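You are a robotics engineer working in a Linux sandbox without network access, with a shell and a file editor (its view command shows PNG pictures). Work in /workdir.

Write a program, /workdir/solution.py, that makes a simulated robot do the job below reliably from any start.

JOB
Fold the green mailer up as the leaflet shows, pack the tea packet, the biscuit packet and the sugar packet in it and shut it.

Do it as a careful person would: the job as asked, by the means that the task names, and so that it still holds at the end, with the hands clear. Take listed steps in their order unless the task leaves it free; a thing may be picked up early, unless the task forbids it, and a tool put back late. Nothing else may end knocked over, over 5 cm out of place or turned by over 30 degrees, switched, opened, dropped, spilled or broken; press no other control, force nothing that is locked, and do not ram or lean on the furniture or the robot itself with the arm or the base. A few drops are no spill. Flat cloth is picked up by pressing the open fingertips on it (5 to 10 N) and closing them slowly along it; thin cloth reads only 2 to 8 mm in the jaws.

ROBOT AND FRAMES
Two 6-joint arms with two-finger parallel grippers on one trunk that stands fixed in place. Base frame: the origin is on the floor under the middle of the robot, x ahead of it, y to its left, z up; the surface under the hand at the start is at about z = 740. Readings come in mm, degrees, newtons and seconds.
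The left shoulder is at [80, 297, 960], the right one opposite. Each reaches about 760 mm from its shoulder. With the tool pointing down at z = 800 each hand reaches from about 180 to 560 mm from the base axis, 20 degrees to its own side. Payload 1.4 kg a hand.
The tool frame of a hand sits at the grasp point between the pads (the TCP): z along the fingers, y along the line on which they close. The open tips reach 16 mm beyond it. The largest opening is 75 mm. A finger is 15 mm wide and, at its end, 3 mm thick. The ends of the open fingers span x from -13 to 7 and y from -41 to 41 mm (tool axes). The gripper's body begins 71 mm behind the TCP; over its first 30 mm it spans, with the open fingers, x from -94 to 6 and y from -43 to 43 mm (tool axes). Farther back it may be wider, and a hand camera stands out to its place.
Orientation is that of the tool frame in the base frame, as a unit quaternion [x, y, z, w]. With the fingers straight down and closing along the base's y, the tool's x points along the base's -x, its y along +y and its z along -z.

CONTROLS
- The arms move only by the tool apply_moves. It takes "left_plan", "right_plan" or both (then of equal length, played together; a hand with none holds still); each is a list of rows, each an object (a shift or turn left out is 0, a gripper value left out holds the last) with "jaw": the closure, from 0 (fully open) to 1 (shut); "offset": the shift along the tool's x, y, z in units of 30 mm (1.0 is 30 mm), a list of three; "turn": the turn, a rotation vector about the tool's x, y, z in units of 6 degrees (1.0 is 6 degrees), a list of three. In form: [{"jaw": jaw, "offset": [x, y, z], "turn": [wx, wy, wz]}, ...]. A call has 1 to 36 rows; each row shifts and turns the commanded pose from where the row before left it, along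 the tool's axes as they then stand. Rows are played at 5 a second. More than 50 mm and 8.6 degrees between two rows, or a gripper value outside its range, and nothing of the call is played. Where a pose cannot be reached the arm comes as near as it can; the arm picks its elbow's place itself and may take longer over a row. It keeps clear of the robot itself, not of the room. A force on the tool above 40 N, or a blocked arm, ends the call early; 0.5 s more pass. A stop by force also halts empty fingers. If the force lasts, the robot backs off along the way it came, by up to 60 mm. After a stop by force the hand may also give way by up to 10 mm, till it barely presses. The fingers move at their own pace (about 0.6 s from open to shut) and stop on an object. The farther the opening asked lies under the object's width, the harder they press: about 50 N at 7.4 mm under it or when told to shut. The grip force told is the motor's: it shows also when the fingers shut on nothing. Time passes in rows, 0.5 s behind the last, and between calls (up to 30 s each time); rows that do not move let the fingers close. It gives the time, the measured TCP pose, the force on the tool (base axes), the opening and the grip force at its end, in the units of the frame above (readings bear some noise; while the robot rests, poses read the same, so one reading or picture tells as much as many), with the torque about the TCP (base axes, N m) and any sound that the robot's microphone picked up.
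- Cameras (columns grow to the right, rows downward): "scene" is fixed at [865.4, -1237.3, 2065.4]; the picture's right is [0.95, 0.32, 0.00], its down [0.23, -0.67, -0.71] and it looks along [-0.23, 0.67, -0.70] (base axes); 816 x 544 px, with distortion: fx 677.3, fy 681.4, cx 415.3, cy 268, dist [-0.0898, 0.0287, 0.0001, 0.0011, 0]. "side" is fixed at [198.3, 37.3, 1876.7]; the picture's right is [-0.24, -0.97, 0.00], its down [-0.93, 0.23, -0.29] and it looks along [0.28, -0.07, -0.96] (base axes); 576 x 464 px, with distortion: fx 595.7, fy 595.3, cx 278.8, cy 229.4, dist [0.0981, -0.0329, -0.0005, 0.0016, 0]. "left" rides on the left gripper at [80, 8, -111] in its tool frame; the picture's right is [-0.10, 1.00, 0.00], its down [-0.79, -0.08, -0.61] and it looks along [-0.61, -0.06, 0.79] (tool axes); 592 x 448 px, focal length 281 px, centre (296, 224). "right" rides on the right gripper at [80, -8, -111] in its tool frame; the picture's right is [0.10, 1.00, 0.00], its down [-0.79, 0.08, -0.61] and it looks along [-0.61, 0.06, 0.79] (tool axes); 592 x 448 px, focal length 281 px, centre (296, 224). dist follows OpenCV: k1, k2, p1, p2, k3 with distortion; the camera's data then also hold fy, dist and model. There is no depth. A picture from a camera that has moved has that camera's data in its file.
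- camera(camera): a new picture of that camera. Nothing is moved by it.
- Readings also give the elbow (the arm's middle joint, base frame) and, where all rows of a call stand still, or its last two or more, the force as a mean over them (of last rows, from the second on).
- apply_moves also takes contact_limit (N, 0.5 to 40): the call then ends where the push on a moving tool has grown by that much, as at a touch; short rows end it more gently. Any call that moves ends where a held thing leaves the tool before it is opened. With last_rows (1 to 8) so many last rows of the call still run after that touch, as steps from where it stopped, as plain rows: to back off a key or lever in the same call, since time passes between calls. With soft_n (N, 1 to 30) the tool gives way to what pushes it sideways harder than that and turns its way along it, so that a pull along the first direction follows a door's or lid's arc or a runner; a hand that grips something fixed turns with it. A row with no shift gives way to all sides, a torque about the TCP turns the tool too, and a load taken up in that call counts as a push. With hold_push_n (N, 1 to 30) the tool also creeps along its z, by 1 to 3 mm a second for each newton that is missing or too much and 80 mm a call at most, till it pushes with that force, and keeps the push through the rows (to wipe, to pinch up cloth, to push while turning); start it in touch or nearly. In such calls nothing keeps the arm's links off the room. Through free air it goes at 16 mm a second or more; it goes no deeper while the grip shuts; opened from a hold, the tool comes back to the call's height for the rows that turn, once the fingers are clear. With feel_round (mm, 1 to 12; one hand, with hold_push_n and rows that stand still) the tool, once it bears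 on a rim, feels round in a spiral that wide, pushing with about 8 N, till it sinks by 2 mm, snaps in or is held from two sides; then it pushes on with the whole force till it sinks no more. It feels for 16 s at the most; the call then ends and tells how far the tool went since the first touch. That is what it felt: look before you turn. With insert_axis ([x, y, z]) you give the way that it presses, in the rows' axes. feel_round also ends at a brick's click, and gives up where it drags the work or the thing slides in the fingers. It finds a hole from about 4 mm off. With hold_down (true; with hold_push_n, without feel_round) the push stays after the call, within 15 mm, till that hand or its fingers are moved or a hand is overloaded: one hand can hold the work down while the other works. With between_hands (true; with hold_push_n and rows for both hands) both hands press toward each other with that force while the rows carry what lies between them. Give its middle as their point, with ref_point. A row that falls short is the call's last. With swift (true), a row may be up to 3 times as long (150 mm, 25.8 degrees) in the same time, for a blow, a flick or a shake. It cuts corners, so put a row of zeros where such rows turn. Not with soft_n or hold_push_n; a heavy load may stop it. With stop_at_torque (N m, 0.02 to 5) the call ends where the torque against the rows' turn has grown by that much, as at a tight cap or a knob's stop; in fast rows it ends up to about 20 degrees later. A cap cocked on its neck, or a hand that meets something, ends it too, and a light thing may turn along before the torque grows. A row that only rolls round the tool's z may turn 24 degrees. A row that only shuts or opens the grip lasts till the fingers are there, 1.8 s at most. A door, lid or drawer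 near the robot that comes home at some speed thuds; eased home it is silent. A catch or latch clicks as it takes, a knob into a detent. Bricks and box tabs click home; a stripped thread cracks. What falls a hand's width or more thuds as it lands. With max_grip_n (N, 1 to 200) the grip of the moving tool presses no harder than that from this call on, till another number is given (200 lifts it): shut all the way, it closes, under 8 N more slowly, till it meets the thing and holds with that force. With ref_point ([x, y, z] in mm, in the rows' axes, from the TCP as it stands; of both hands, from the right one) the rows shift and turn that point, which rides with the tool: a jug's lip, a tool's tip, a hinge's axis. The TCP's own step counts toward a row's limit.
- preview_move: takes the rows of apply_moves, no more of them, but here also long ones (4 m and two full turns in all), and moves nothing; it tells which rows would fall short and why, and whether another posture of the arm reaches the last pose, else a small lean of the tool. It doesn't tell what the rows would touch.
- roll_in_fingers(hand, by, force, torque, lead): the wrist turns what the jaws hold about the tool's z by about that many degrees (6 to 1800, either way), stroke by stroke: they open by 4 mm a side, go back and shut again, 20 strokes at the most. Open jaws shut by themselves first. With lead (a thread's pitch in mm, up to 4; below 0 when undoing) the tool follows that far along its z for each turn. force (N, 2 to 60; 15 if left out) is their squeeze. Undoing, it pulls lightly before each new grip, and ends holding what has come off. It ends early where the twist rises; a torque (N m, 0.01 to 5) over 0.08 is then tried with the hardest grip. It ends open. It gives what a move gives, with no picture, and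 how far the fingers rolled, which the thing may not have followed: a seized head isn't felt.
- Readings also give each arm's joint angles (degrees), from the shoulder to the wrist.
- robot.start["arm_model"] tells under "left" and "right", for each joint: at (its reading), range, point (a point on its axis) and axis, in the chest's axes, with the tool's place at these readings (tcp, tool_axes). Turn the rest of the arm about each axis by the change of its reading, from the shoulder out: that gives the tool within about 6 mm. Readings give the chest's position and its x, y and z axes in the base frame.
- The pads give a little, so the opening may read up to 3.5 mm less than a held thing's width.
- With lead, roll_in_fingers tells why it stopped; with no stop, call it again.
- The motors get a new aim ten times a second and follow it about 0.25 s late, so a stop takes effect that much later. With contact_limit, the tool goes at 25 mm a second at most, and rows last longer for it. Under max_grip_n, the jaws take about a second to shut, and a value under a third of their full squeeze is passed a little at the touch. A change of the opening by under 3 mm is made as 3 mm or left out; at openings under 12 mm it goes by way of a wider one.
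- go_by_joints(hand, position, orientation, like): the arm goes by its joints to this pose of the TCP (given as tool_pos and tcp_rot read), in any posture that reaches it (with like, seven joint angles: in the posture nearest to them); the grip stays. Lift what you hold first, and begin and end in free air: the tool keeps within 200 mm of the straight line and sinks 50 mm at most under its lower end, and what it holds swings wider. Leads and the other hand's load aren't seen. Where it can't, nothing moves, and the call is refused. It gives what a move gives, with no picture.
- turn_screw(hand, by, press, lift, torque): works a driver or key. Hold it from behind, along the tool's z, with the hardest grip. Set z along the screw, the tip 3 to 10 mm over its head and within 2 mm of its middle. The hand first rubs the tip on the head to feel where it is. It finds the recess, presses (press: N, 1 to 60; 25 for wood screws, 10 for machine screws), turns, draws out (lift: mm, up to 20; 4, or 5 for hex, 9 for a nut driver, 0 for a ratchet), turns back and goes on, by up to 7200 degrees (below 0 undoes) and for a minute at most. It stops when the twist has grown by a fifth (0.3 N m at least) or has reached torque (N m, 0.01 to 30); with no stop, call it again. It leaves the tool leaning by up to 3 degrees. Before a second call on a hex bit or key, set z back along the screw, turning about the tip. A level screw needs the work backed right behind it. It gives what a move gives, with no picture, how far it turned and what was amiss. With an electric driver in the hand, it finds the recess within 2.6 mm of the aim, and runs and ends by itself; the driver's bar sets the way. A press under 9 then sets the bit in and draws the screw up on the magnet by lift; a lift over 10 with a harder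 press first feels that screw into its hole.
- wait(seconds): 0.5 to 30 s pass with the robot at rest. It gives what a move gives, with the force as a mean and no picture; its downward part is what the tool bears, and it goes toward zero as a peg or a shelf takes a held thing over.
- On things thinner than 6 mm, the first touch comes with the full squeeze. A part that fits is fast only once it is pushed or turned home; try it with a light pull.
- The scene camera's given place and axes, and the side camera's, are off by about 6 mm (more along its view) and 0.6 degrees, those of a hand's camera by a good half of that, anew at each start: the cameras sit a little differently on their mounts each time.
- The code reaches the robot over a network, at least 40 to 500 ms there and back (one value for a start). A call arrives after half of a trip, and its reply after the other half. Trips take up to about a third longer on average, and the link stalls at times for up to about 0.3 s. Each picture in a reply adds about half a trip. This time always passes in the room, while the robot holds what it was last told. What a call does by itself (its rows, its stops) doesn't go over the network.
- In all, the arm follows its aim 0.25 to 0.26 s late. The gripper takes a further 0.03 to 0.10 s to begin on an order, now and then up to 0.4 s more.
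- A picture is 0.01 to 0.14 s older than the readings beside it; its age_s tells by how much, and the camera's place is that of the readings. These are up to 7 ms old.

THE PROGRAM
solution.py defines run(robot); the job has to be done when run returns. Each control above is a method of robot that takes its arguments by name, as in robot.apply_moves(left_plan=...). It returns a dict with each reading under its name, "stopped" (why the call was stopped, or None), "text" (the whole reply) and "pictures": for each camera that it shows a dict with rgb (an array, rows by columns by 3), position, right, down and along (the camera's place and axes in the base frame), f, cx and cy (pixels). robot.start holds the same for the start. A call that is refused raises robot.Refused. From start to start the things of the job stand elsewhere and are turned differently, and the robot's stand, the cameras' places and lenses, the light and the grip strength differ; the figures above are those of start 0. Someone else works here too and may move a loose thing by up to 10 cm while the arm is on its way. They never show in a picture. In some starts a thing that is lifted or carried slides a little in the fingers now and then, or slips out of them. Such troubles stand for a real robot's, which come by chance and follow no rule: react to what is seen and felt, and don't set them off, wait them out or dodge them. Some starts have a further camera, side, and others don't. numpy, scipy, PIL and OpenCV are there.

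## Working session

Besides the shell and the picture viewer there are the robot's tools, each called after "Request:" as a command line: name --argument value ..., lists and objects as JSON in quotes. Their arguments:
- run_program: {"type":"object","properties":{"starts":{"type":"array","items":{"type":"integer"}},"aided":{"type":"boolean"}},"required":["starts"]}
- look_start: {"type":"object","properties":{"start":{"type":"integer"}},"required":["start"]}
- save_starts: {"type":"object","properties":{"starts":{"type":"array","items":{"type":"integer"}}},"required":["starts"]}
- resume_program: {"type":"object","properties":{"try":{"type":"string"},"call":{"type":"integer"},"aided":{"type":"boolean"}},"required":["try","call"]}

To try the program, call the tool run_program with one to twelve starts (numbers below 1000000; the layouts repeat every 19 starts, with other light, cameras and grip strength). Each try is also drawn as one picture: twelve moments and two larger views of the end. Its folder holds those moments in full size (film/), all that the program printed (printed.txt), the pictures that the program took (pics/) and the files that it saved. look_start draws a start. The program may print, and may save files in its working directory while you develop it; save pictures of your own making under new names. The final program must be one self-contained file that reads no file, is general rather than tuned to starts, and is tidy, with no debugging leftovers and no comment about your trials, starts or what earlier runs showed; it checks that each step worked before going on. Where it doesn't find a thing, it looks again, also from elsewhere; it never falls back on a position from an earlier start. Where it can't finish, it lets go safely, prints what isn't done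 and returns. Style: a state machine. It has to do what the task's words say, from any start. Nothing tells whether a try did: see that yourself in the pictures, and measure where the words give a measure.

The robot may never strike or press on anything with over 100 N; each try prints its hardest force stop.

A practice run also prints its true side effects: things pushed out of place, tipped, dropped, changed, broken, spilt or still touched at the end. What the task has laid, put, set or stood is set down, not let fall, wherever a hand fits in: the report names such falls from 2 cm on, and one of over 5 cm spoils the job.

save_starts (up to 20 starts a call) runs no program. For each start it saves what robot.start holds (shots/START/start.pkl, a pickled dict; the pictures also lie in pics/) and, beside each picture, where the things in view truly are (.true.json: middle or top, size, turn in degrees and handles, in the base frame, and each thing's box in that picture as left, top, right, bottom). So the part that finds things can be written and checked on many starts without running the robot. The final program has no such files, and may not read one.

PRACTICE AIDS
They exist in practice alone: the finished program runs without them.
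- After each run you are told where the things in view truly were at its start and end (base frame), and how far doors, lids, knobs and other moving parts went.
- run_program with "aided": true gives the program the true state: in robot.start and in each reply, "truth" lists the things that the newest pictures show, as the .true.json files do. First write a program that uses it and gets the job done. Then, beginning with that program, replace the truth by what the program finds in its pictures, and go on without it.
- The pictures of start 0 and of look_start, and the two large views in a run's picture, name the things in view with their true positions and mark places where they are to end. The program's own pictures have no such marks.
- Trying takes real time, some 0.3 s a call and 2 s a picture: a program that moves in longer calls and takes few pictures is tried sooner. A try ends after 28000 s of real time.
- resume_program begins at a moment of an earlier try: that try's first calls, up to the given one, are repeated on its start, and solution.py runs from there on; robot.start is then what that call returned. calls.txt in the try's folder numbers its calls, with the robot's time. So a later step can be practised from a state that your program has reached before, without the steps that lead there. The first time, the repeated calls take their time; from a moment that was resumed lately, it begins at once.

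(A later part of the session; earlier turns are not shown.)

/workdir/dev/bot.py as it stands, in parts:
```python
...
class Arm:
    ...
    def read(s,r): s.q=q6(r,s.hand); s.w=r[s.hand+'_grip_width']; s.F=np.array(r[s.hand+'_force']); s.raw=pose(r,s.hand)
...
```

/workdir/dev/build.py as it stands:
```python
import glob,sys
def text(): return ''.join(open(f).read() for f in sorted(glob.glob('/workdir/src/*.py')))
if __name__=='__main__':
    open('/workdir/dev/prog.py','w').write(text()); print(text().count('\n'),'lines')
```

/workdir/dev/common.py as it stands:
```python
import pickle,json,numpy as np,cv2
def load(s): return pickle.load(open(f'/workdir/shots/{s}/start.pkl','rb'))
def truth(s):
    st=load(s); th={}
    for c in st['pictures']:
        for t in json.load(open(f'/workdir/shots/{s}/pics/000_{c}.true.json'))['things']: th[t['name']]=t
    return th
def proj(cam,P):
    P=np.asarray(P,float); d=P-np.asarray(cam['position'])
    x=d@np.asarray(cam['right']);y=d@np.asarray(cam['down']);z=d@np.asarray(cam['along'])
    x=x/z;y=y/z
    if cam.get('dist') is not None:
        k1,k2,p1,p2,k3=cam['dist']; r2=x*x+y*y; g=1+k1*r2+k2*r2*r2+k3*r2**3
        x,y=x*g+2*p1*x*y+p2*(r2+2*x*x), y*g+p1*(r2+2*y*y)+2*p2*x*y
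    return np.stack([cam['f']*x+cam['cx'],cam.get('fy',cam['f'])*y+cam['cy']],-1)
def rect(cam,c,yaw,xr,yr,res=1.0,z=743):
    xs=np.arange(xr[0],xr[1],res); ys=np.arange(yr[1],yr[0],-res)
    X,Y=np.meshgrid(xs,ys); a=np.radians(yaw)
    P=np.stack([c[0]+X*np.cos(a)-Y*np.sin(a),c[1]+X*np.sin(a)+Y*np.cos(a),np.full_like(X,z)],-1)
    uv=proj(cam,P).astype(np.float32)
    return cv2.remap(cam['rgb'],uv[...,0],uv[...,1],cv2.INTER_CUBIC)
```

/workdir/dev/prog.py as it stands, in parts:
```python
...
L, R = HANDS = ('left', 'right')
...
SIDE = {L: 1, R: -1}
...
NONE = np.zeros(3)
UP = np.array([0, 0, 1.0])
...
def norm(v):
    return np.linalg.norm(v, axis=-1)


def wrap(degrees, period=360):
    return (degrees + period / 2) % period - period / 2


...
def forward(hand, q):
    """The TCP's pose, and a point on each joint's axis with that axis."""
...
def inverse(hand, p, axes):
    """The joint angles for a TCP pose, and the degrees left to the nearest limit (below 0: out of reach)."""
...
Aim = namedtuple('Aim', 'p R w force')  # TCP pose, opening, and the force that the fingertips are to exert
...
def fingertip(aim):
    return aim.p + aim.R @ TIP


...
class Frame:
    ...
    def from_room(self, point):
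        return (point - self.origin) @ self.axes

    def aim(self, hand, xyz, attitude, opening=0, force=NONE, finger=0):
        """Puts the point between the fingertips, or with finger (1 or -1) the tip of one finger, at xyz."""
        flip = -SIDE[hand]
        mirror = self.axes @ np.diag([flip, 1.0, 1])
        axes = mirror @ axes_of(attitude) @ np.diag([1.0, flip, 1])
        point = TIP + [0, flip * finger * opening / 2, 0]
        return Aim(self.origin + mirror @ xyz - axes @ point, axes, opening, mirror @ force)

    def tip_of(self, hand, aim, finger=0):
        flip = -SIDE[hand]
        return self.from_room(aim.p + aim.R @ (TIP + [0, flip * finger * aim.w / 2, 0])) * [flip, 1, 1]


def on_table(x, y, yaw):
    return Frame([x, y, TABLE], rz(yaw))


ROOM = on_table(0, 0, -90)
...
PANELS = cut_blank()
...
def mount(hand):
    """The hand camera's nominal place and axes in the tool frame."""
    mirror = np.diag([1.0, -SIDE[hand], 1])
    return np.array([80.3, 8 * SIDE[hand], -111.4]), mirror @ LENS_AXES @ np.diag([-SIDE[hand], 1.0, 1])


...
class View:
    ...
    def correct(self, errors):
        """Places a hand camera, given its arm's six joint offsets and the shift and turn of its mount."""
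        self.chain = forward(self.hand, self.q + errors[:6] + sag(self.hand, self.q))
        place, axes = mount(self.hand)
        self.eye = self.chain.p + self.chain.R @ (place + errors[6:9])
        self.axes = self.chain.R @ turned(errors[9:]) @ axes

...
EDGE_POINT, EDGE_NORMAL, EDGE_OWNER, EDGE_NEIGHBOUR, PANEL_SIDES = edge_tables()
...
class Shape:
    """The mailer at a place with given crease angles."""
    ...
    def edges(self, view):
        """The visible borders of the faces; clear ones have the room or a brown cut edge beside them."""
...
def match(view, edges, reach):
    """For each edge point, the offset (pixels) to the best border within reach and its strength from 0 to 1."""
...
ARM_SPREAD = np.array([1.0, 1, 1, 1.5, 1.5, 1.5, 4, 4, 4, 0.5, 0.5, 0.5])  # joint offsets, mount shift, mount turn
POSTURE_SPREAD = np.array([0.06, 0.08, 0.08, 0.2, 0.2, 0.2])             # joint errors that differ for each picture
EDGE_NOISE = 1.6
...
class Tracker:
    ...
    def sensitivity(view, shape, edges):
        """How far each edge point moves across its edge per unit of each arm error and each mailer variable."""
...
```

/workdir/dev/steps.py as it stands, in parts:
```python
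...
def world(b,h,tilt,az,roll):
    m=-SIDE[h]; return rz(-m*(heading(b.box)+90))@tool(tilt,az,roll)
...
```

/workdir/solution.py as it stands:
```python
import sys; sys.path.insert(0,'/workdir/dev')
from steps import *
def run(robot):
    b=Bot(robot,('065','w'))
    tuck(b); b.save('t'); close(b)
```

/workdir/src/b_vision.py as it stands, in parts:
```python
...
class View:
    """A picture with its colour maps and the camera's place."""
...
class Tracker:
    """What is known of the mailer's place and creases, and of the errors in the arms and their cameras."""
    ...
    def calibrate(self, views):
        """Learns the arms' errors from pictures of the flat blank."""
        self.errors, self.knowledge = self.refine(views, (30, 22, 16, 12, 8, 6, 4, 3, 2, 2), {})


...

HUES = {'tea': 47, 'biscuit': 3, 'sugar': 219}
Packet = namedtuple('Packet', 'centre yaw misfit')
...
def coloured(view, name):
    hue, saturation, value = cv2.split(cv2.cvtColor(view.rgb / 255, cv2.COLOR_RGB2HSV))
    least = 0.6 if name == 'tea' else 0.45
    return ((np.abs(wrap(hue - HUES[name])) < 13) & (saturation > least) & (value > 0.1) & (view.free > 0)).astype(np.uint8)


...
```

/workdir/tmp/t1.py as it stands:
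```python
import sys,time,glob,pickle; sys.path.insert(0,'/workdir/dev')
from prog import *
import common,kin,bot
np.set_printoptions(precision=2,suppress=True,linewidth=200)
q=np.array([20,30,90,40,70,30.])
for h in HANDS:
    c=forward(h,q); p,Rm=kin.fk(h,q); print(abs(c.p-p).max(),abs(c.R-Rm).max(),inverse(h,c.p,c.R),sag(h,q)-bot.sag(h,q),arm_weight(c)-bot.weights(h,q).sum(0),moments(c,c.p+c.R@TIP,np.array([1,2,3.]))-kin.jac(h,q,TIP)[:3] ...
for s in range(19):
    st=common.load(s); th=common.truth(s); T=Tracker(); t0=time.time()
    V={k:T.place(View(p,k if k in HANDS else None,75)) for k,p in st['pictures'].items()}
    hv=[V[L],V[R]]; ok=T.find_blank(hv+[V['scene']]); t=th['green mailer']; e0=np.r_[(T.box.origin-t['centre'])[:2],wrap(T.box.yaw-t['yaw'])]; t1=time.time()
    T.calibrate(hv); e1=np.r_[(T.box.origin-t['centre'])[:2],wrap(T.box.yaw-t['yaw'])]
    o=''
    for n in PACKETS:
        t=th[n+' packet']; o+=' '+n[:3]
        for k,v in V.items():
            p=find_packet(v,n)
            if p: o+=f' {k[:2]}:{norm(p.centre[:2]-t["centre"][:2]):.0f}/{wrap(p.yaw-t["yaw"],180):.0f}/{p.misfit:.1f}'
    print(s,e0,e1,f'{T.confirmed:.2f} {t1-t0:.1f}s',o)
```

View /workdir/tmp/a.png

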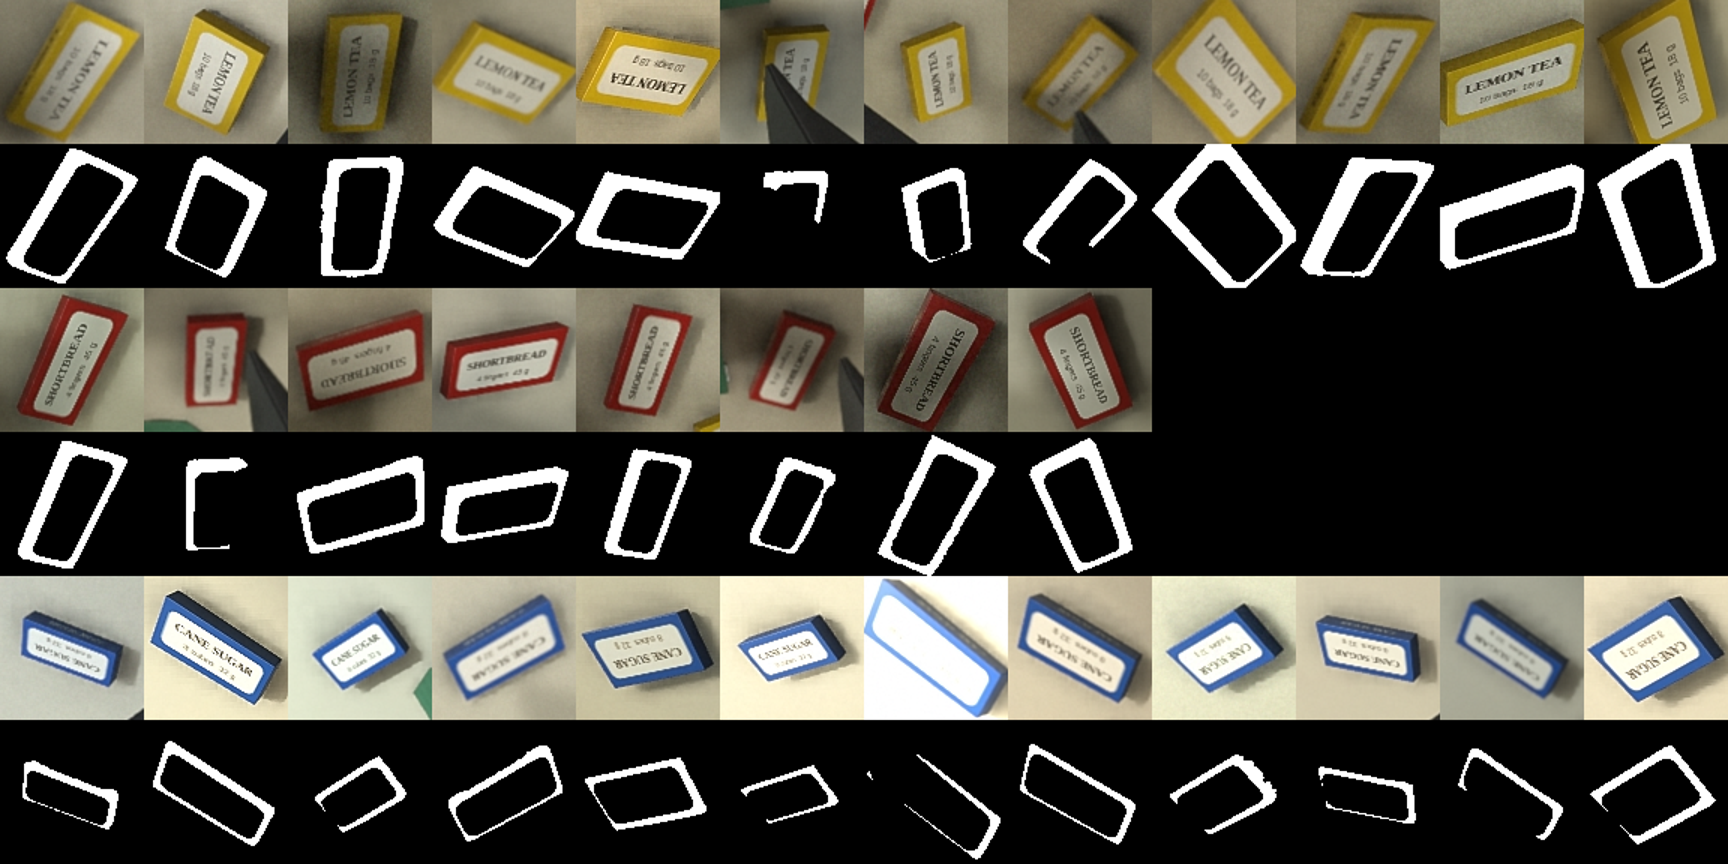

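```bash
cd /workdir; python3 - <<'E'
import re
s=open('src/b_vision.py').read()
s=s.replace("HUES = {'tea': 47, 'biscuit': 3, 'sugar': 219}","WRAPPERS = {'tea': (47, 10, 0.55), 'biscuit': (4, 13, 0.45), 'sugar': (219, 25, 0.2)}  # hue, its range, saturation")
s=s.replace("""    least = 0.6 if name == 'tea' else 0.45
    return ((np.abs(wrap(hue - HUES[name])) < 13) & (saturation > least) & (value > 0.1) & (view.free > 0)).astype(np.uint8)
""","""    middle, span, least = WRAPPERS[name]
    return ((np.abs(wrap(hue - middle)) < span) & (saturation > least) & (value > 0.1)) * view.free
""")
open('src/b_vision.py','w').write(s)
E
python3 dev/build.py; python3 tmp/t1.py | tail -19 | cut -d' ' -f1,2- | sed 's/\[.*\]//' ; cat > tmp/t3.py <<'E'
import sys,time,glob,pickle; sys.path.insert(0,'/workdir/dev')
from prog import *
import prog
np.set_printoptions(precision=2,suppress=True,linewidth=200)
WORK=[((55,-92,3),(20,-20,-20)),((100,-118,10),(62,-70,-90)),((131,80,50),(55,-15,-90)),((212,6,25),(55,0,-90)),((90,8,30),(10,0,-90)),((45,-59,42),(36,0,0)),((120,60,130),(60,0,0)),((20,0,3),(20,0,0))]
def tiperr(err,box,ref,tbox):
    E=[]
    for i,h in enumerate(HANDS):
        for xyz,o in WORK:
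            a=box.aim(h,xyz,o); q=inverse(h,a.p,a.R)[0]; c=forward(h,q-err[i,:6]+ref[i,:6]); E.append(tbox.tip_of(h,Aim(c.p,c.R,0,NONE))-xyz)
    return np.array(E)
for run in ('017_start12','017_start31'):
    V={}
    for h in HANDS:
        V[h]=[]
        for k in range(26):
            d=pickle.load(open(f'/workdir/runs/{run}/{h[0]}{k}.pkl','rb')); V[h].append(View(d['pic'],h,75))
    t=[t for t in d['truth'] if t['name']=='green mailer'][0]; tb=on_table(*t['centre'][:2],t['yaw'])
    T=Tracker(); T.box=tb; t0=time.time(); T.calibrate(V[L]+V[R]); print(run,time.time()-t0,T.confirmed,T.box.origin-tb.origin,T.box.yaw-tb.yaw); print(T.errors); ref=T.errors; rb=T.box
    print(np.sqrt(np.diag(np.linalg.inv(T.knowledge))).reshape(2,12))
    rng=np.random.default_rng(0)
    for n in (2,4,6,8):
        o=[]
        for rep in range(5):
            T=Tracker(); T.box=tb; T.calibrate([V[h][i] for h in HANDS for i in rng.choice(26,n,replace=False)]); E=tiperr(T.errors,T.box,ref,rb); o.append((np.sqrt((E**2).sum(1).mean()),norm(E).max()))
        print(n,np.array(o).T)
E
python3 tmp/t3.py; sed -n 1,40p runs/017_start12/solution.py
```

```text
617 lines
0  0.90 1.0s  tea le:3/-2/0.5 bis sc:57/1/1.3 ri:1/-2/1.8 sug sc:37/0/1.3 si:9/-1/0.9
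1  0.90 1.1s  tea le:8/-1/0.5 si:6/-0/1.3 bis si:6/1/0.9 sug sc:9/0/0.5 ri:11/-0/0.6
2  0.91 1.0s  tea bis le:10/-0/0.4 sug sc:3/0/0.4 ri:5/0/0.6
3  0.94 0.9s  tea ri:3/-1/0.9 le:3/-1/1.3 bis ri:3/-0/1.0 sug sc:32/-1/0.9 ri:10/-1/0.8
4  0.92 0.9s  tea le:16/-0/0.4 bis sc:7/-0/0.6 le:16/0/0.5 sug sc:6/-0/0.8 ri:12/-1/0.6 si:6/-0/1.2
5  0.95 1.1s  tea ri:15/-3/1.7 si:8/-0/0.8 bis ri:8/-3/0.6 le:9/-3/0.6 sug sc:16/-0/0.6 si:9/-1/0.9
6  0.91 1.0s  tea sc:23/1/1.1 le:10/1/0.5 bis si:5/0/1.3 sug sc:8/0/0.9 ri:4/0/0.6
7  0.99 1.0s  tea ri:4/-2/0.7 bis le:7/-2/0.5 si:6/1/1.2 sug sc:10/1/0.3 ri:22/-2/1.1 si:7/1/0.7
8  0.90 0.9s  tea le:22/1/0.5 bis sc:5/1/0.5 le:19/1/0.5 sug si:5/2/0.9
9  0.84 1.1s  tea si:4/0/1.1 bis sc:32/-4/2.3 si:4/-0/1.3 sug sc:15/0/0.4 ri:24/-4/1.1
10  0.95 1.0s  tea sc:2/-1/0.8 bis sc:2/-0/0.5 si:4/0/1.7 sug si:9/-0/1.1
11  0.95 1.1s  tea sc:5/1/0.7 le:6/-0/0.7 si:3/1/0.9 bis ri:5/-0/0.7 sug si:4/0/0.6
12  0.90 1.0s  tea le:3/-0/0.4 si:11/-1/0.9 bis ri:3/0/0.8 le:1/0/0.7 sug sc:7/1/0.6 ri:1/1/2.1 si:14/0/0.8
13  0.92 0.9s  tea le:3/1/0.5 si:8/-0/0.8 bis si:7/1/1.0 sug sc:17/0/0.5 ri:15/1/0.7 si:4/1/1.0
14  0.93 1.0s  tea sc:18/-1/0.7 le:27/-4/0.4 si:15/0/1.1 bis ri:12/-4/0.7 le:13/-4/0.5 sug sc:11/-0/0.6 ri:22/-3/1.0
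15  0.94 1.0s  tea sc:10/3/1.4 ri:22/-2/1.4 bis sc:9/-1/0.7 sug sc:7/-0/0.6 ri:7/-2/1.4 si:7/-4/1.6
16  0.94 0.8s  tea sc:8/-0/0.5 le:9/1/0.5 bis sc:9/0/0.6 si:5/-1/0.8 sug
17  0.92 1.0s  tea ri:7/-0/0.6 si:4/-0/0.6 bis sc:13/-0/1.0 ri:8/-1/0.5 le:8/-0/0.8 sug sc:11/-1/0.5 ri:4/-1/0.8 si:7/-0/1.2
18  0.93 1.2s  tea sc:10/1/0.9 le:7/0/0.7 si:6/1/2.2 bis ri:7/-2/1.0 si:6/0/0.8 sug sc:4/-0/1.1 ri:5/-1/0.8
017_start12 1.2830328941345215 0.9136171032356593 [-3.48 -3.63 -0.3 ] -0.5065080133888955
[[ 1.28  0.37 -0.51 -0.06  1.55 -0.19 -2.27  1.3  -0.31 -0.28  0.13 -0.03]
 [ 0.05  0.2   0.21  0.83  1.42 -0.33 -2.01 -0.47  1.76 -0.07 -0.13 -0.02]]
[[0.08 0.11 0.16 0.13 0.07 0.47 0.25 1.   0.42 0.05 0.06 0.46]
 [0.07 0.14 0.21 0.15 0.09 0.47 0.27 1.   0.53 0.06 0.06 0.46]]
2 [[2.43 3.57 4.02 4.18 3.21]
 [3.44 5.27 5.88 8.24 5.4 ]]
4 [[2.33 2.75 2.67 2.02 2.87]
 [5.07 3.75 3.41 3.07 4.96]]
6 [[2.1  1.57 1.82 1.19 1.7 ]
 [3.01 3.69 2.62 2.48 2.66]]
8 [[1.72 1.46 1.33 1.23 1.4 ]
 [2.05 1.87 2.28 2.13 1.74]]
017_start31 1.2682647705078125 0.9119095914226879 [-3.55 -3.27 -0.29] -0.5609428856876235
[[ 1.26  0.34 -0.37 -0.14  1.51 -0.02 -5.21  1.35  6.9  -0.37 -0.28 -0.06]
 [ 0.1   0.17  0.26  0.85  1.39 -0.04  1.61  2.12 -5.67 -0.47  0.16 -0.08]]
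[[0.08 0.11 0.16 0.12 0.07 0.47 0.25 0.98 0.43 0.05 0.06 0.46]
 [0.07 0.14 0.2  0.14 0.09 0.47 0.27 1.03 0.49 0.06 0.06 0.46]]
2 [[3.28 4.74 5.79 5.53 3.51]
 [4.93 6.85 7.61 8.68 5.83]]
4 [[2.9  3.31 2.82 2.42 1.62]
 [4.3  4.19 4.83 3.35 2.89]]
6 [[2.48 1.63 1.66 1.22 2.  ]
 [3.83 3.9  2.75 2.92 2.72]]
8 [[1.88 1.52 1.39 0.97 1.61]
 [2.44 1.97 2.06 1.67 2.15]]
import sys; sys.path.insert(0,'/workdir/dev')
from lib import *; from geo import *
def cam_of(h,p,R):
    s=SIDE[h]; return dict(position=p+R@[80,8*s,-111],right=R@[-.1*s,1,0],down=R@[-.79,-.08*s,-.61],along=R@[-.61,-.06*s,.79],f=281,cx=296,cy=224)
def run(robot):
    b=Bot(robot); b.quiet=True; T=b.box(); rng=np.random.default_rng(1)
    park={h:(np.array([300,430*SIDE[h],950.]),DOWN) for h in SIDE}
    b.move(left=[park['left']],right=[park['right']],learn=True,step=45,turn=8)
    Pw=np.c_[PTS[FREE],np.full(FREE.sum(),3)]@T[1].T+T[0]
    for h in SIDE:
        s=SIDE[h]; k=0
        while k<26:
            R=rz(rng.uniform(-70,70))@rx(-s*rng.uniform(-10,70))@rz(rng.uniform(-180,180))@DOWN
            p=T[0]+[rng.uniform(-90,100),s*rng.uniform(0,200),rng.uniform(70,200)]
            path=[blend(b.des[h],(p,R),u) for u in np.linspace(0,1,9)]
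            if min(ik(h,*x)[1] for x in path)<6 or ang(b.des[h][1],R)>90: continue
            uv=proj(cam_of(h,p,R),Pw); vis=((uv>0)&(uv<[592,330])).all(1)
            if vis.sum()<220: continue
            W=np.vstack([world(h,x,75)[0] for x in path[1::2]+[path[-1]]])
            if W[:,2].min()<790 or ((W[:,0]<200)&(W[:,2]<960)).any() or ((W[:,0]>560)&(W[:,1]<-100)).any() or (s*W[:,1]).min()<-200: continue
            b.move(**{h:[(p,R)]},hold=1,step=45,turn=8); b.pic(h,f'{h[0]}{k}'); k+=1
        way=[(b.des[h][0]+[0,0,60],b.des[h][1]),park[h]]
        b.move(**{h:way},step=45,turn=8)
    b.save('a')
```

```bash
cd /workdir; cat > tmp/t4.py <<'E'
import sys,time,glob,pickle; sys.path.insert(0,'/workdir/dev')
from prog import *
import prog,geo
np.set_printoptions(precision=2,suppress=True,linewidth=200)
WORK=[((55,-92,3),(20,-20,-20)),((100,-118,10),(62,-70,-90)),((131,80,50),(55,-15,-90)),((212,6,25),(55,0,-90)),((90,8,30),(10,0,-90)),((45,-59,42),(36,0,0)),((120,60,130),(60,0,0)),((20,0,3),(20,0,0))]
def synth(h,a,w=0):
    pl,ax=mount(h); C=a.R@ax
    return View(dict(position=a.p+a.R@pl,right=C[:,0],down=C[:,1],along=C[:,2],f=280.9,cx=296,cy=224,rgb=np.zeros((448,592,3),np.uint8)),h,w)
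box=on_table(415,50,-47); sh=Shape(box,{})
def info(h,a):
    v=synth(h,a); v.correct(np.zeros(12)); e=sh.edges(v); A,B=Tracker.sensitivity(v,sh,e); i=HANDS.index(h)
    J=np.zeros((len(A),33)); J[:,12*i:12*i+12]=A; J[:,24:27]=B[:,[0,1,5]]; J[:,27:]=A[:,:6]
    N=J.T@J*.8/EDGE_NOISE**2; N[27:,27:]+=np.diag(POSTURE_SPREAD**-2.)
    return N[:27,:27]-N[:27,27:]@np.linalg.solve(N[27:,27:],N[27:,:27]),len(A)
G=[]
wb=on_table(400,10,-90)
for i,h in enumerate(HANDS):
    for xyz,o in WORK:
        a=wb.aim(h,xyz,o); c=forward(h,inverse(h,a.p,a.R)[0]); t=fingertip(a); g=np.zeros((3,27))
        g[:,12*i:12*i+6]=np.cross(np.radians(c.axes),t-c.pivots).T; g[0,24]=g[1,25]=-1; g[:,26]=-np.cross(np.radians(UP),t-box.origin); G.append(g)
G=np.vstack(G)
def cost(N): return np.sqrt(np.einsum('ij,jk,ik',G,np.linalg.inv(N),G)/16)
def ok(h,a):
    if inverse(h,a.p,a.R)[1]<10: return False
    W=geo.world(h,(a.p,a.R),0)[0][::7]
    return not(W[:,2].min()<800 or ((W[:,0]<185)&(W[:,2]<930)).any() or ((W[:,0]>550)&(W[:,1]<-100)).any() or (SIDE[h]*W[:,1]).min()<35)
N=np.diag(np.r_[np.tile(ARM_SPREAD,2),30,30,10]**-2.)
for xyz,o in (((250,330,270),(0,0,-90)),((300,400,250),(20,-90,0))):
    for h in HANDS:
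        a=ROOM.aim(h,xyz,o); print(inverse(h,a.p,a.R),ok(h,a)); N=N+info(h,a)[0]
print(cost(N))
rng=np.random.default_rng(0); C=[]
while len(C)<500:
    xyz=(rng.integers(6,26)*10,rng.integers(28,50)*10,rng.integers(7,24)*10); o=(rng.integers(0,13)*5,rng.integers(-9,4)*10,rng.integers(-14,5)*10)
    A={h:ROOM.aim(h,xyz,o) for h in HANDS}
    if inverse(L,A[L].p,A[L].R)[1]<10 or not all(ok(h,A[h]) for h in HANDS): continue
    I=[info(h,A[h]) for h in HANDS]
    if min(i[1] for i in I)>140: C.append((xyz,o,I[0][0]+I[1][0],[i[1] for i in I]))
pick=[]
for k in range(9):
    j=min(range(len(C)),key=lambda j:cost(N+C[j][2]) if j not in pick else 99); pick.append(j); N=N+C[j][2]; a=ROOM.aim(R,*C[j][:2])
    print(tuple(map(int,C[j][0])),tuple(map(int,C[j][1])),C[j][3],round(cost(N),2),inverse(R,a.p,a.R)[0].round())
E
time python3 tmp/t4.py; cat > tmp/t5.py <<'E'
exec(open('/workdir/tmp/t3.py').read().split("for run in")[0])
from collections import defaultdict
res=defaultdict(list)
for run in ('017_start12','017_start31'):
    V=[]
    for h in HANDS:
        for k in range(26):
            d=pickle.load(open(f'/workdir/runs/{run}/{h[0]}{k}.pkl','rb')); V.append(View(d['pic'],h,75))
    T=Tracker(); T.box=on_table(408,50,-90); T.calibrate(V); sh=Shape(T.box,T.angles)
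    old=np.zeros((2,12)); old[0,:6]=[.72,-.2,-.2,-.35,1.7,-.25]; old[1,:6]=[.25,.8,-.7,.7,1.55,-.7]
    E=tiperr(T.errors,T.box,old,on_table(408,50,-90)); print(E.T)
    for v in V:
        e=sh.edges(v); off,st=match(v,e,3); loc=T.box.from_room(e.point)
        for p,o,s,ow,sz in zip(loc,off,st,e.owner,e.size):
            if s>.6:
                i=np.argmin(norm(EDGE_POINT[:,:2]-p[:2])+100*(EDGE_OWNER!=ow)); res[(list(PANELS)[ow],tuple(EDGE_NORMAL[i,:2].round(1)))].append(o*5/sz)
print('; '.join(f'{k[0]} {k[1][0]:.1f},{k[1][1]:.1f}: {np.median(v):.1f}' for k,v in sorted(res.items()) if len(v)>150))
E
python3 tmp/t5.py
```

```text
(array([ 9.03, 11.01, 82.2 , 86.79, 90.  ,  9.03]), np.float64(1.208642315009044)) False
(array([ 9.03, 11.01, 82.2 , 86.79, 90.  ,  9.03]), np.float64(1.208642315009044)) False
(array([-0.  ,  5.04, 93.68, 61.28, 90.  ,  0.  ]), np.float64(26.715135353091128)) True
(array([ 0.  ,  5.04, 93.68, 61.28, 90.  , -0.  ]), np.float64(26.715135353091128)) True
6.504407043777406
(210, 280, 200) (60, -20, -140) [270, 314] 3.44 [-24.  -2. 142.  47.  30.  42.]
(60, 400, 90) (60, 10, 0) [163, 287] 1.67 [ 16.  33. 108.  29.  31. -77.]
(160, 400, 90) (50, -90, -40) [226, 144] 1.38 [ 27.   5. 151. -23. 110.  58.]
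(140, 440, 120) (15, 10, 10) [249, 296] 1.15 [ 22.  31.  88.  58.  75. -87.]
(170, 290, 120) (40, -40, 40) [217, 284] 1.06 [ 28. -27. 158.  11.  76. -57.]
(70, 450, 120) (15, -40, -50) [192, 231] 0.99 [26. 38. 78. 50. 84. 26.]
(240, 490, 150) (55, -30, 40) [287, 397] 0.93 [ -6.  15. 119.  16.  41. -93.]
(90, 370, 100) (50, -20, -130) [220, 190] 0.89 [ 10.  21. 139. -10.  48.  82.]
(180, 300, 90) (10, -20, 30) [165, 162] 0.85 [ 31.   3. 133.  36.  84. -68.]
[[-0.48 -0.75  0.28  0.41 -0.05 -0.16  0.38 -0.49 -1.29 -0.88  2.58  2.98  0.97 -0.89  1.83 -0.13]
 [ 0.16  0.65  0.06 -0.23  0.35  0.21  0.09  0.39 -0.85 -3.21 -0.89 -1.62 -1.08 -0.1   0.29 -0.96]
 [ 2.3   4.01  1.48  1.05  1.91  2.18  1.39  2.53 -0.06 -1.01 -1.87 -2.2  -1.42  0.24 -0.66 -1.08]]
[[-0.24 -0.3   0.57  0.9   0.29  0.01  0.56 -0.38 -1.61 -1.3   2.81  3.13  1.06 -1.23  1.94 -0.37]
 [ 0.72  0.78  0.5   0.23  0.74  0.78  0.56  0.87 -0.19 -3.06 -0.58 -1.46 -0.67  0.64  0.88 -0.22]
 [ 2.52  3.44  1.59  1.17  2.19  2.44  1.71  2.8  -0.1  -1.26 -2.15 -2.64 -1.54  0.28 -0.69 -1.06]]
front 0.0,-1.0: 0.3; left back ear -1.0,0.0: 0.4; left back ear -0.5,0.9: -0.1; left back ear -0.0,1.0: 0.2; left front ear -1.0,0.0: 0.2; left front ear -0.5,-0.9: -0.7; left front ear -0.0,-1.0: -0.2; left inner -1.0,0.0: -0.2; left inner -0.0,-1.0: -0.4; left inner -0.0,1.0: -0.0; left outer 0.0,-1.0: 0.1; left outer 0.0,1.0: 0.3; left wing -1.0,0.0: -0.3; left wing -0.8,-0.6: -0.1; left wing -0.7,-0.7: -0.1; left wing -0.5,-0.9: 0.7; left wing -0.3,0.9: 0.1; right back ear 0.0,1.0: 0.2; right back ear 0.5,0.9: -0.1; right back ear 1.0,0.0: 0.2; right front ear 0.0,-1.0: -0.1; right front ear 0.5,-0.9: -0.6; right front ear 1.0,0.0: 0.3; right inner 0.0,-1.0: -0.2; right inner 0.0,1.0: -0.1; right inner 1.0,0.0: -0.1; right outer 0.0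,-1.0: 0.1; right outer 0.0,1.0: 0.2; right wing 0.3,0.9: -0.0; right wing 0.5,-0.9: 0.6; right wing 0.8,-0.6: -0.3; right wing 1.0,0.0: -0.4; tuck -1.0,0.0: 0.2; tuck 0.0,1.0: 0.0; tuck 1.0,0.0: 0.1
real	0m18.689s
user	0m17.121s
sys	0m2.540s
```

```bash
cd /workdir; for r in 040 041 042 043 044 045 046 047; do grep -hE "^[0-9]+ (press|drag|in|under|down|edge) " runs/${r}_start12/printed.txt | cut -c1-110; done | head -40; cat dev/calfit.py | head -30
```

```text
180 press l at[51.3 -9.7  5.5] e[ 1.3  0.3 -0.1] F[-1.1 -0.9 14.4] w0 | [399.0, 10.0, 741.0] -89.0 0 
185 edge r at[224.1  -2.9   1.2] e[-1.2 -2.9 -1.2] F[ 8.1 -4.4  3.4] w40 185 edge l at[ 48.8 -12.9   5.5] e[-1
63 press r at[ -1.  -33.2   1.7] e[-1.  -2.2 -3.5] F[-0.6  2.9  6.5] w0 | [410.0, 50.0, 741.0] -52.0 0 back=53
180 press l at[56.3 11.1  6.1] e[1.3 1.1 0.1] F[ 0.2  1.5 13.2] w0 | [399.0, 10.0, 741.0] -89.0 0 
180 press l at[56.1 10.8  5.7] e[ 1.1  0.8 -0.2] F[-0.1  1.1 13.3] w0 | [399.0, 10.0, 741.0] -89.0 0 
81 press l at[20.4 -2.4  5.9] e[-1.4  0.8 -0.6] F[ 0.7 -0.3 20.8] w0 | [415.0, 43.0, 741.0] -53.0 0 back=87
85 under r at[ 122.2 -102.5   25.5] e[-1.   0.3 -1.1] F[ 1.1 -1.5  2.4] w60 | [415.0, 43.0, 741.0] -53.0 0 
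86 in r at[  91.4 -104.3   26.1] e[ 4.2  0.4 -1.5] F[ 5.6 -1.9 -0.8] w60 | [415.0, 43.0, 741.0] -53.0 0 fearR=
93 press l at[12.4 26.5  8.5] e[-4.   2.7  1.3] F[ 0.6  0.1 15.5] w0 | [419.0, 44.0, 741.0] -51.0 0 
119 press l at[21.5 -0.3  4.3] e[ 1.5 -0.3 -1.6] F[-0.8 -0.1 21.6] w0 | [401.0, 11.0, 741.0] -89.0 0 
81 press l at[18.7 -1.   6.2] e[-1.9  0.2 -0.3] F[ 0.8 -0.2 20.9] w0 | [413.0, 43.0, 741.0] -52.0 0 back=88
85 under r at[ 121.4 -103.5   25.7] e[-1.7 -0.7 -1. ] F[ 0.5 -1.4  3.2] w60 | [413.0, 43.0, 741.0] -52.0 0 
86 in r at[  91.  -104.6   26.5] e[ 3.9  0.1 -1.2] F[ 4.3 -1.6 -0.8] w60 | [413.0, 43.0, 741.0] -52.0 0 fearR=
101 press l at[11.  24.8  7.7] e[-4.7  1.6  0.5] F[ 0.3 -1.2 15. ] w0 | [418.0, 45.0, 741.0] -49.0 0 
126 press l at[19.2  0.2  5.6] e[-0.8  0.2 -0.4] F[-2.  -1.9 19.5] w0 | [399.0, 8.0, 741.0] -90.0 0 
157 press r at[19.9 -1.3  0.7] e[-0.1 -1.3 -5.3] F[-2.  -0.3 17.8] w0 | [399.0, 9.0, 741.0] -90.0 0 lid=-10
186 press r at[21.5  0.9  1.8] e[ 1.5  0.9 -5.3] F[-1.   0.2 19.3] w0 | [399.0, 8.0, 741.0] -90.0 0 
191 edge l at[222.4   0.6   5.1] e[-2.9  0.6  0.4] F[ 7.2 -2.4  4.9] w41 191 edge r at[16.9 -0.4  3. ] e[-3.1 
import sys,pickle; sys.path.insert(0,'/workdir/dev')
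from lib import *
from scipy.optimize import least_squares
T=(np.array([408,50,740.]),rz(-90))
def campose(c): 
    R=np.array([c['right'],c['down'],c['along']]).T; u,_,v=np.linalg.svd(R); return np.array(c['position'],float),u@v
def true_cam(c,r,h,dq):
    q=q6(r,h); p0,R0=fk(h,q); p1,R1=fk(h,q+dq); pc,Rc=campose(c); D=R1@R0.T
    return p1+D@(pc-p0),D@Rc
out={}
for run in ('017_start12','017_start31'):
  for h in SIDE:
    D=[pickle.load(open(f'/workdir/runs/{run}/{h[0]}{k}.pkl','rb')) for k in range(26)]; dq=np.zeros(6)
    for it in range(3):
        M=[]
        for d in D:
            c=d['pic']; p,R=true_cam(c,d['r'],h,dq); c2=dict(c,position=p,right=R[:,0],down=R[:,1],along=R[:,2])
            cc,B,n,e,x=fit_flat(c2,*T,reach=(30,24,16,8,4,3,2,2),prior=(15,15,15,.05,.05,.05)); cc,B,n,e,x=fit_flat(c2,cc,B,reach=(6,3,2,2))
            G=T[1]@B.T; M.append((T[0]+G@(p-cc),G@R,n,e))
        good=[i for i,m in enumerate(M) if m[2]>130 and m[3]<.4]
        def res(dq):
            o=[]
            for i in good:
                p,R=true_cam(D[i]['pic'],D[i]['r'],h,dq); o+=list(p-M[i][0])+list(rv(R,M[i][1])*200)
            return o
        dq=least_squares(res,dq,loss='soft_l1',f_scale=3).x
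    print(run,h,len(good),dq,np.std(np.reshape(res(dq),(-1,6)),0))
    out[run,h]=[dict(r=D[i]['r'],cam=campose(D[i]['pic']),true=M[i][:2],n=M[i][2],e=M[i][3],k=i) for i in good]
pickle.dump(out,open('/workdir/tmp/cal.pkl','wb'))
```

```bash
cd /workdir; cut -c1-200 runs/046_start12/printed.txt | sed -E 's/ e\[[^]]*\]//g; s/ w[0-9]+//g' | head -75; cat runs/046_start12/solution.py
```

```text
81 press l at[18.7 -1.   6.2] F[ 0.8 -0.2 20.9] | [413.0, 43.0, 741.0] -52.0 0 back=88
85 under r at[ 121.4 -103.5   25.7] F[ 0.5 -1.4  3.2] | [413.0, 43.0, 741.0] -52.0 0 
86 in r at[  91.  -104.6   26.5] F[ 4.3 -1.6 -0.8] | [413.0, 43.0, 741.0] -52.0 0 fearR=18 front=6
87 sweep r at[ 88.  -62.3  71.7] F[ 1.2 -5.7  1.8] | [417.0, 45.0, 741.0] -49.0 0 fearR=16 front=72 back=87
88 ease r at[  79.  -100.7   50.7] F[-0.4  1.4  1.1] | [417.0, 45.0, 741.0] -49.0 0 fearR=15 front=34
89 fork r at[ 89.4 -96.8  28.5] F[ 0.3 -0.8 -3. ] | [417.0, 45.0, 741.0] -49.0 0 
2.7
| [417.0, 45.0, 741.0] -49.0 0 fearR=4 front=40
96 out r at[  48.  -135.1   57.4] F[ 0.4  0.6 -2.5] | [417.0, 45.0, 741.0] -49.0 0 fearR=11 front=34
101 press l at[11.  24.8  7.7] F[ 0.3 -1.2 15. ] | [418.0, 45.0, 741.0] -49.0 0 
SAVED f1 call 101
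102 sweep r at[ 15.3 -96.9  46.1] F[ 1.2 -2.9 -2.7] 102 sweep l at[10.1 23.3  7.8] F[ 1.8  0.7 17.3] | [418.0, 45.0, 741.0] -49.0 0 front=56
103 sweep r at[ 15.8 -65.2  57.3] F[ 0.  -4.1  1.8] 103 sweep l at[ 9.7 22.6  8.3] F[ 2.   1.9 17.6] | [418.0, 45.0, 741.0] -49.0 0 front=91
104 sweep r at[ 17.1 -32.5  49.7] F[-0.7 -6.   3.2] 104 sweep l at[ 9.8 22.3  8.1] F[ 1.2  2.1 16. ] | [418.0, 45.0, 741.0] -49.0 0 fearR=2 front=122
105 sweep r at[ 16.8 -15.2  36.3] F[ 1. -8.  9.] 105 sweep l at[ 9.1 23.2  8.5] F[ 1.3 -0.2 17.5] | [418.0, 45.0, 741.0] -49.0 0 fearR=-15 front=143 fearL=-14
106 sweep r at[ 16.2 -12.3  32.4] F[  1.3 -11.3  11.7] 106 sweep l at[ 9.1 23.2  8.5] F[ 2.3  0.9 16.1] | [418.0, 45.0, 741.0] -49.0 0 fearR=-28 front=147 fea
| [418.0, 45.0, 741.0] -49.0 0 fearR=-42 front=150 fearL=-42
109 back r at[ 14.3 -82.2  56.6] F[ 0.2  1.6 -2.9] 109 back l at[ 9.8 26.3  8.5] F[ 2.9 -1.7 19.1] | [418.0, 45.0, 741.0] -49.0 0 fearR=-21 front=90 fearL=-21
110 off r at[  57.4 -113.1  129.2] F[ 0.1  0.1 -1.6] | [418.0, 45.0, 741.0] -49.0 0 
SAVED f2 call 111
114 straddle r at[ 35.7 -60.6  45.5] F[-0.1 -0.   2. ] | [418.0, 45.0, 741.0] -49.0 0 back=85
2.7
118 slide r at[ 31.7 -61.   49.9] F[-3.3  3.2 -0.1] | [399.0, 8.0, 742.0] -90.0 0 back=80
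| [399.0, 8.0, 741.0] -90.0 0 
SAVED s call 121
126 press l at[19.2  0.2  5.6] F[-2.  -1.9 19.5] | [399.0, 8.0, 741.0] -90.0 0 
   settle r [6.  1.  4.8]
129 behind r at[121.8 -90.7  21.6] F[-0.5 -0.6 -4. ] | [399.0, 8.0, 741.0] -90.0 0 
   settle r [-1.3  0.4 -1.6]
131 sweep r at[123.5 -36.8  19.2] F[ 0.6 -2.1  2.1] 131 sweep l at[18.  -0.5  5.7] F[ 0.5  0.5 21.7] | [399.0, 8.0, 741.0] -90.0 0 fearR=42
132 sweep r at[ 94.7 -19.7  20.1] F[ 2.7 -2.   2. ] 132 sweep l at[18.1 -1.1  5.6] F[ 1.6 -2.  21.2] | [399.0, 8.0, 741.0] -90.0 0 fearR=92
133 sweep r at[ 64.9 -35.2  14.4] F[ 0.1  2.  -0.9] 133 sweep l at[19.  -0.3  5.8] F[ 1.2 -3.5 20.8] | [399.0, 8.0, 741.0] -90.0 0 fearR=146 front=82
| [399.0, 8.0, 741.0] -90.0 0 
136 ease r at[129.8 -33.   19.1] F[-1.3  2.3 -3.3] 136 ease l at[18.8 -0.1  5.7] F[-0.2 -0.4 22.4] | [399.0, 8.0, 741.0] -90.0 0 fearR=86
137 up r at[164.2 -27.   95.8] F[-0.1  0.1 -1.8] | [399.0, 8.0, 741.0] -90.0 0 
   settle r [-8.2 -1.8 -9.4]
   settle r [-2.8 -1.4 -5.9]
   settle r [-1.6 -1.2 -4.3]
142 behind r at[123.6  97.2  15.4] F[ 0.5  3.4 -2. ] | [399.0, 9.0, 741.0] -90.0 0 bearR=-21 back=83
   settle r [ 2.8 -2.1 -1.9]
   settle r [ 2.4 -1.1 -1.6]
145 sweep r at[124.4  39.3  21.9] F[ 1.1  3.9 -2.2] 145 sweep l at[17.9 -0.4  5.2] F[ 1.3 -0.6 23.3] | [399.0, 9.0, 741.0] -90.0 0 bearR=43 back=87
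146 sweep r at[93.1 15.7 21.7] F[1.6 0.7 1.8] 146 sweep l at[16.5 -1.7  5.3] F[ 1.   0.2 23.5] | [399.0, 9.0, 741.0] -90.0 0 bearR=94
147 sweep r at[67.5 26.2 14.7] F[ 2.5 -2.   2.6] 147 sweep l at[16.7 -3.4  4.3] F[ 0.8  1.  22.1] | [399.0, 9.0, 741.0] -90.0 0 bearR=130 back=78
| [399.0, 9.0, 741.0] -90.0 0 bearR=131
150 ease r at[133.5  33.6  22.6] F[-1.4 -3.9  1.7] 150 ease l at[17.6 -0.   5.1] F[-0.1  0.2 22.8] | [399.0, 9.0, 741.0] -90.0 0 bearR=76
151 up r at[166.3  23.4  96.6] F[-0.8  3.  -1.1] | [399.0, 9.0, 741.0] -90.0 0 
SAVED earsr call 152
157 press r at[19.9 -1.3  0.7] F[-2.  -0.3 17.8] | [399.0, 9.0, 741.0] -90.0 0 lid=-10
159 behind l at[121.2 -91.3  20.4] F[ 0.2  0.3 -2. ] | [399.0, 9.0, 741.0] -90.0 0 
   settle l [ 0.6 -1.1  1.6]
161 sweep l at[122.2 -38.7  20.8] F[ 0.  -3.9  1.7] 161 sweep r at[19.2 -2.2  0.4] F[-0.4  0.5 19.6] | [399.0, 9.0, 741.0] -90.0 0 front=83 fearL=39
162 sweep l at[ 94.2 -19.8  18.3] F[ 1.4 -1.7  1.5] 162 sweep r at[18.8 -1.5  0.8] F[ 1.5 -0.5 19.3] | [399.0, 9.0, 741.0] -90.0 0 front=90 fearL=90
163 sweep l at[ 63.7 -33.3  13.4] F[ 0.8  2.8 -1.1] 163 sweep r at[20.7 -1.5  0.5] F[ 1.6 -1.8 19.7] | [399.0, 9.0, 741.0] -90.0 0 front=85 fearL=145
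| [399.0, 9.0, 741.0] -90.0 0 fearL=146
166 ease l at[129.1 -32.3  20.7] F[-0.2  1.8 -2. ] 166 ease r at[20.  -1.2  0.7] F[-0.6 -0.2 19.8] | [399.0, 9.0, 741.0] -90.0 0 fearL=86
167 up l at[163.5 -25.1  95.4] F[-0.8 -0.5 -1.2] | [399.0, 9.0, 741.0] -90.0 0 
   settle l [-7.   0.8 -8.2]
   settle l [-4.6 -0.5 -6.5]
171 behind l at[125.4  98.9  16.7] F[ 2.3  5.  -1.7] | [399.0, 8.0, 741.0] -90.0 0 back=80 bearL=-24
   settle l [5.5 2.6 0. ]
   settle l [4.5 2.8 0.7]
   settle l [ 3.1  2.7 -0.3]
175 sweep l at[126.   40.4  22.6] F[-0.1  3.9 -2.9] 175 sweep r at[19.9 -1.2  0.3] F[-0.8 -0.6 18.9] | [399.0, 8.0, 741.0] -90.0 0 back=87 bearL=41
176 sweep l at[93.5 16.3 20.6] F[1.9 1.  0.9] 176 sweep r at[17.2 -2.   1.2] F[ 0.3  2.  20.8] | [399.0, 8.0, 741.0] -90.0 0 bearL=92
177 sweep l at[65.7 26.3 14.9] F[ 2.1 -2.1  1. ] 177 sweep r at[16.6 -3.9  0.9] F[ 0.5  2.4 20. ] | [399.0, 8.0, 741.0] -90.0 0 back=82 bearL=129
| [399.0, 8.0, 741.0] -90.0 0 bearL=130
180 ease l at[131.3  30.8  20.9] F[-1.1 -3.4  2. ] 180 ease r at[19.4 -1.6  0.8] F[-0.3 -1.3 19.2] | [399.0, 8.0, 741.0] -90.0 0 bearL=76
181 up l at[165.6  25.5  96.2] F[-1.   1.7 -1.1] | [399.0, 8.0, 741.0] -90.0 0 
SAVED earsl call 182
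import sys; sys.path.insert(0,'/workdir/dev')
from steps import *
def run(robot):
    b=Bot(robot,('042','k'))
    front(b); front2(b); slide(b,(395,10),-90); b.save('s'); b.pic('scene','s')
    ears(b,R); b.pic('scene','earsR'); ears(b,L); b.pic('scene','earsL')
```

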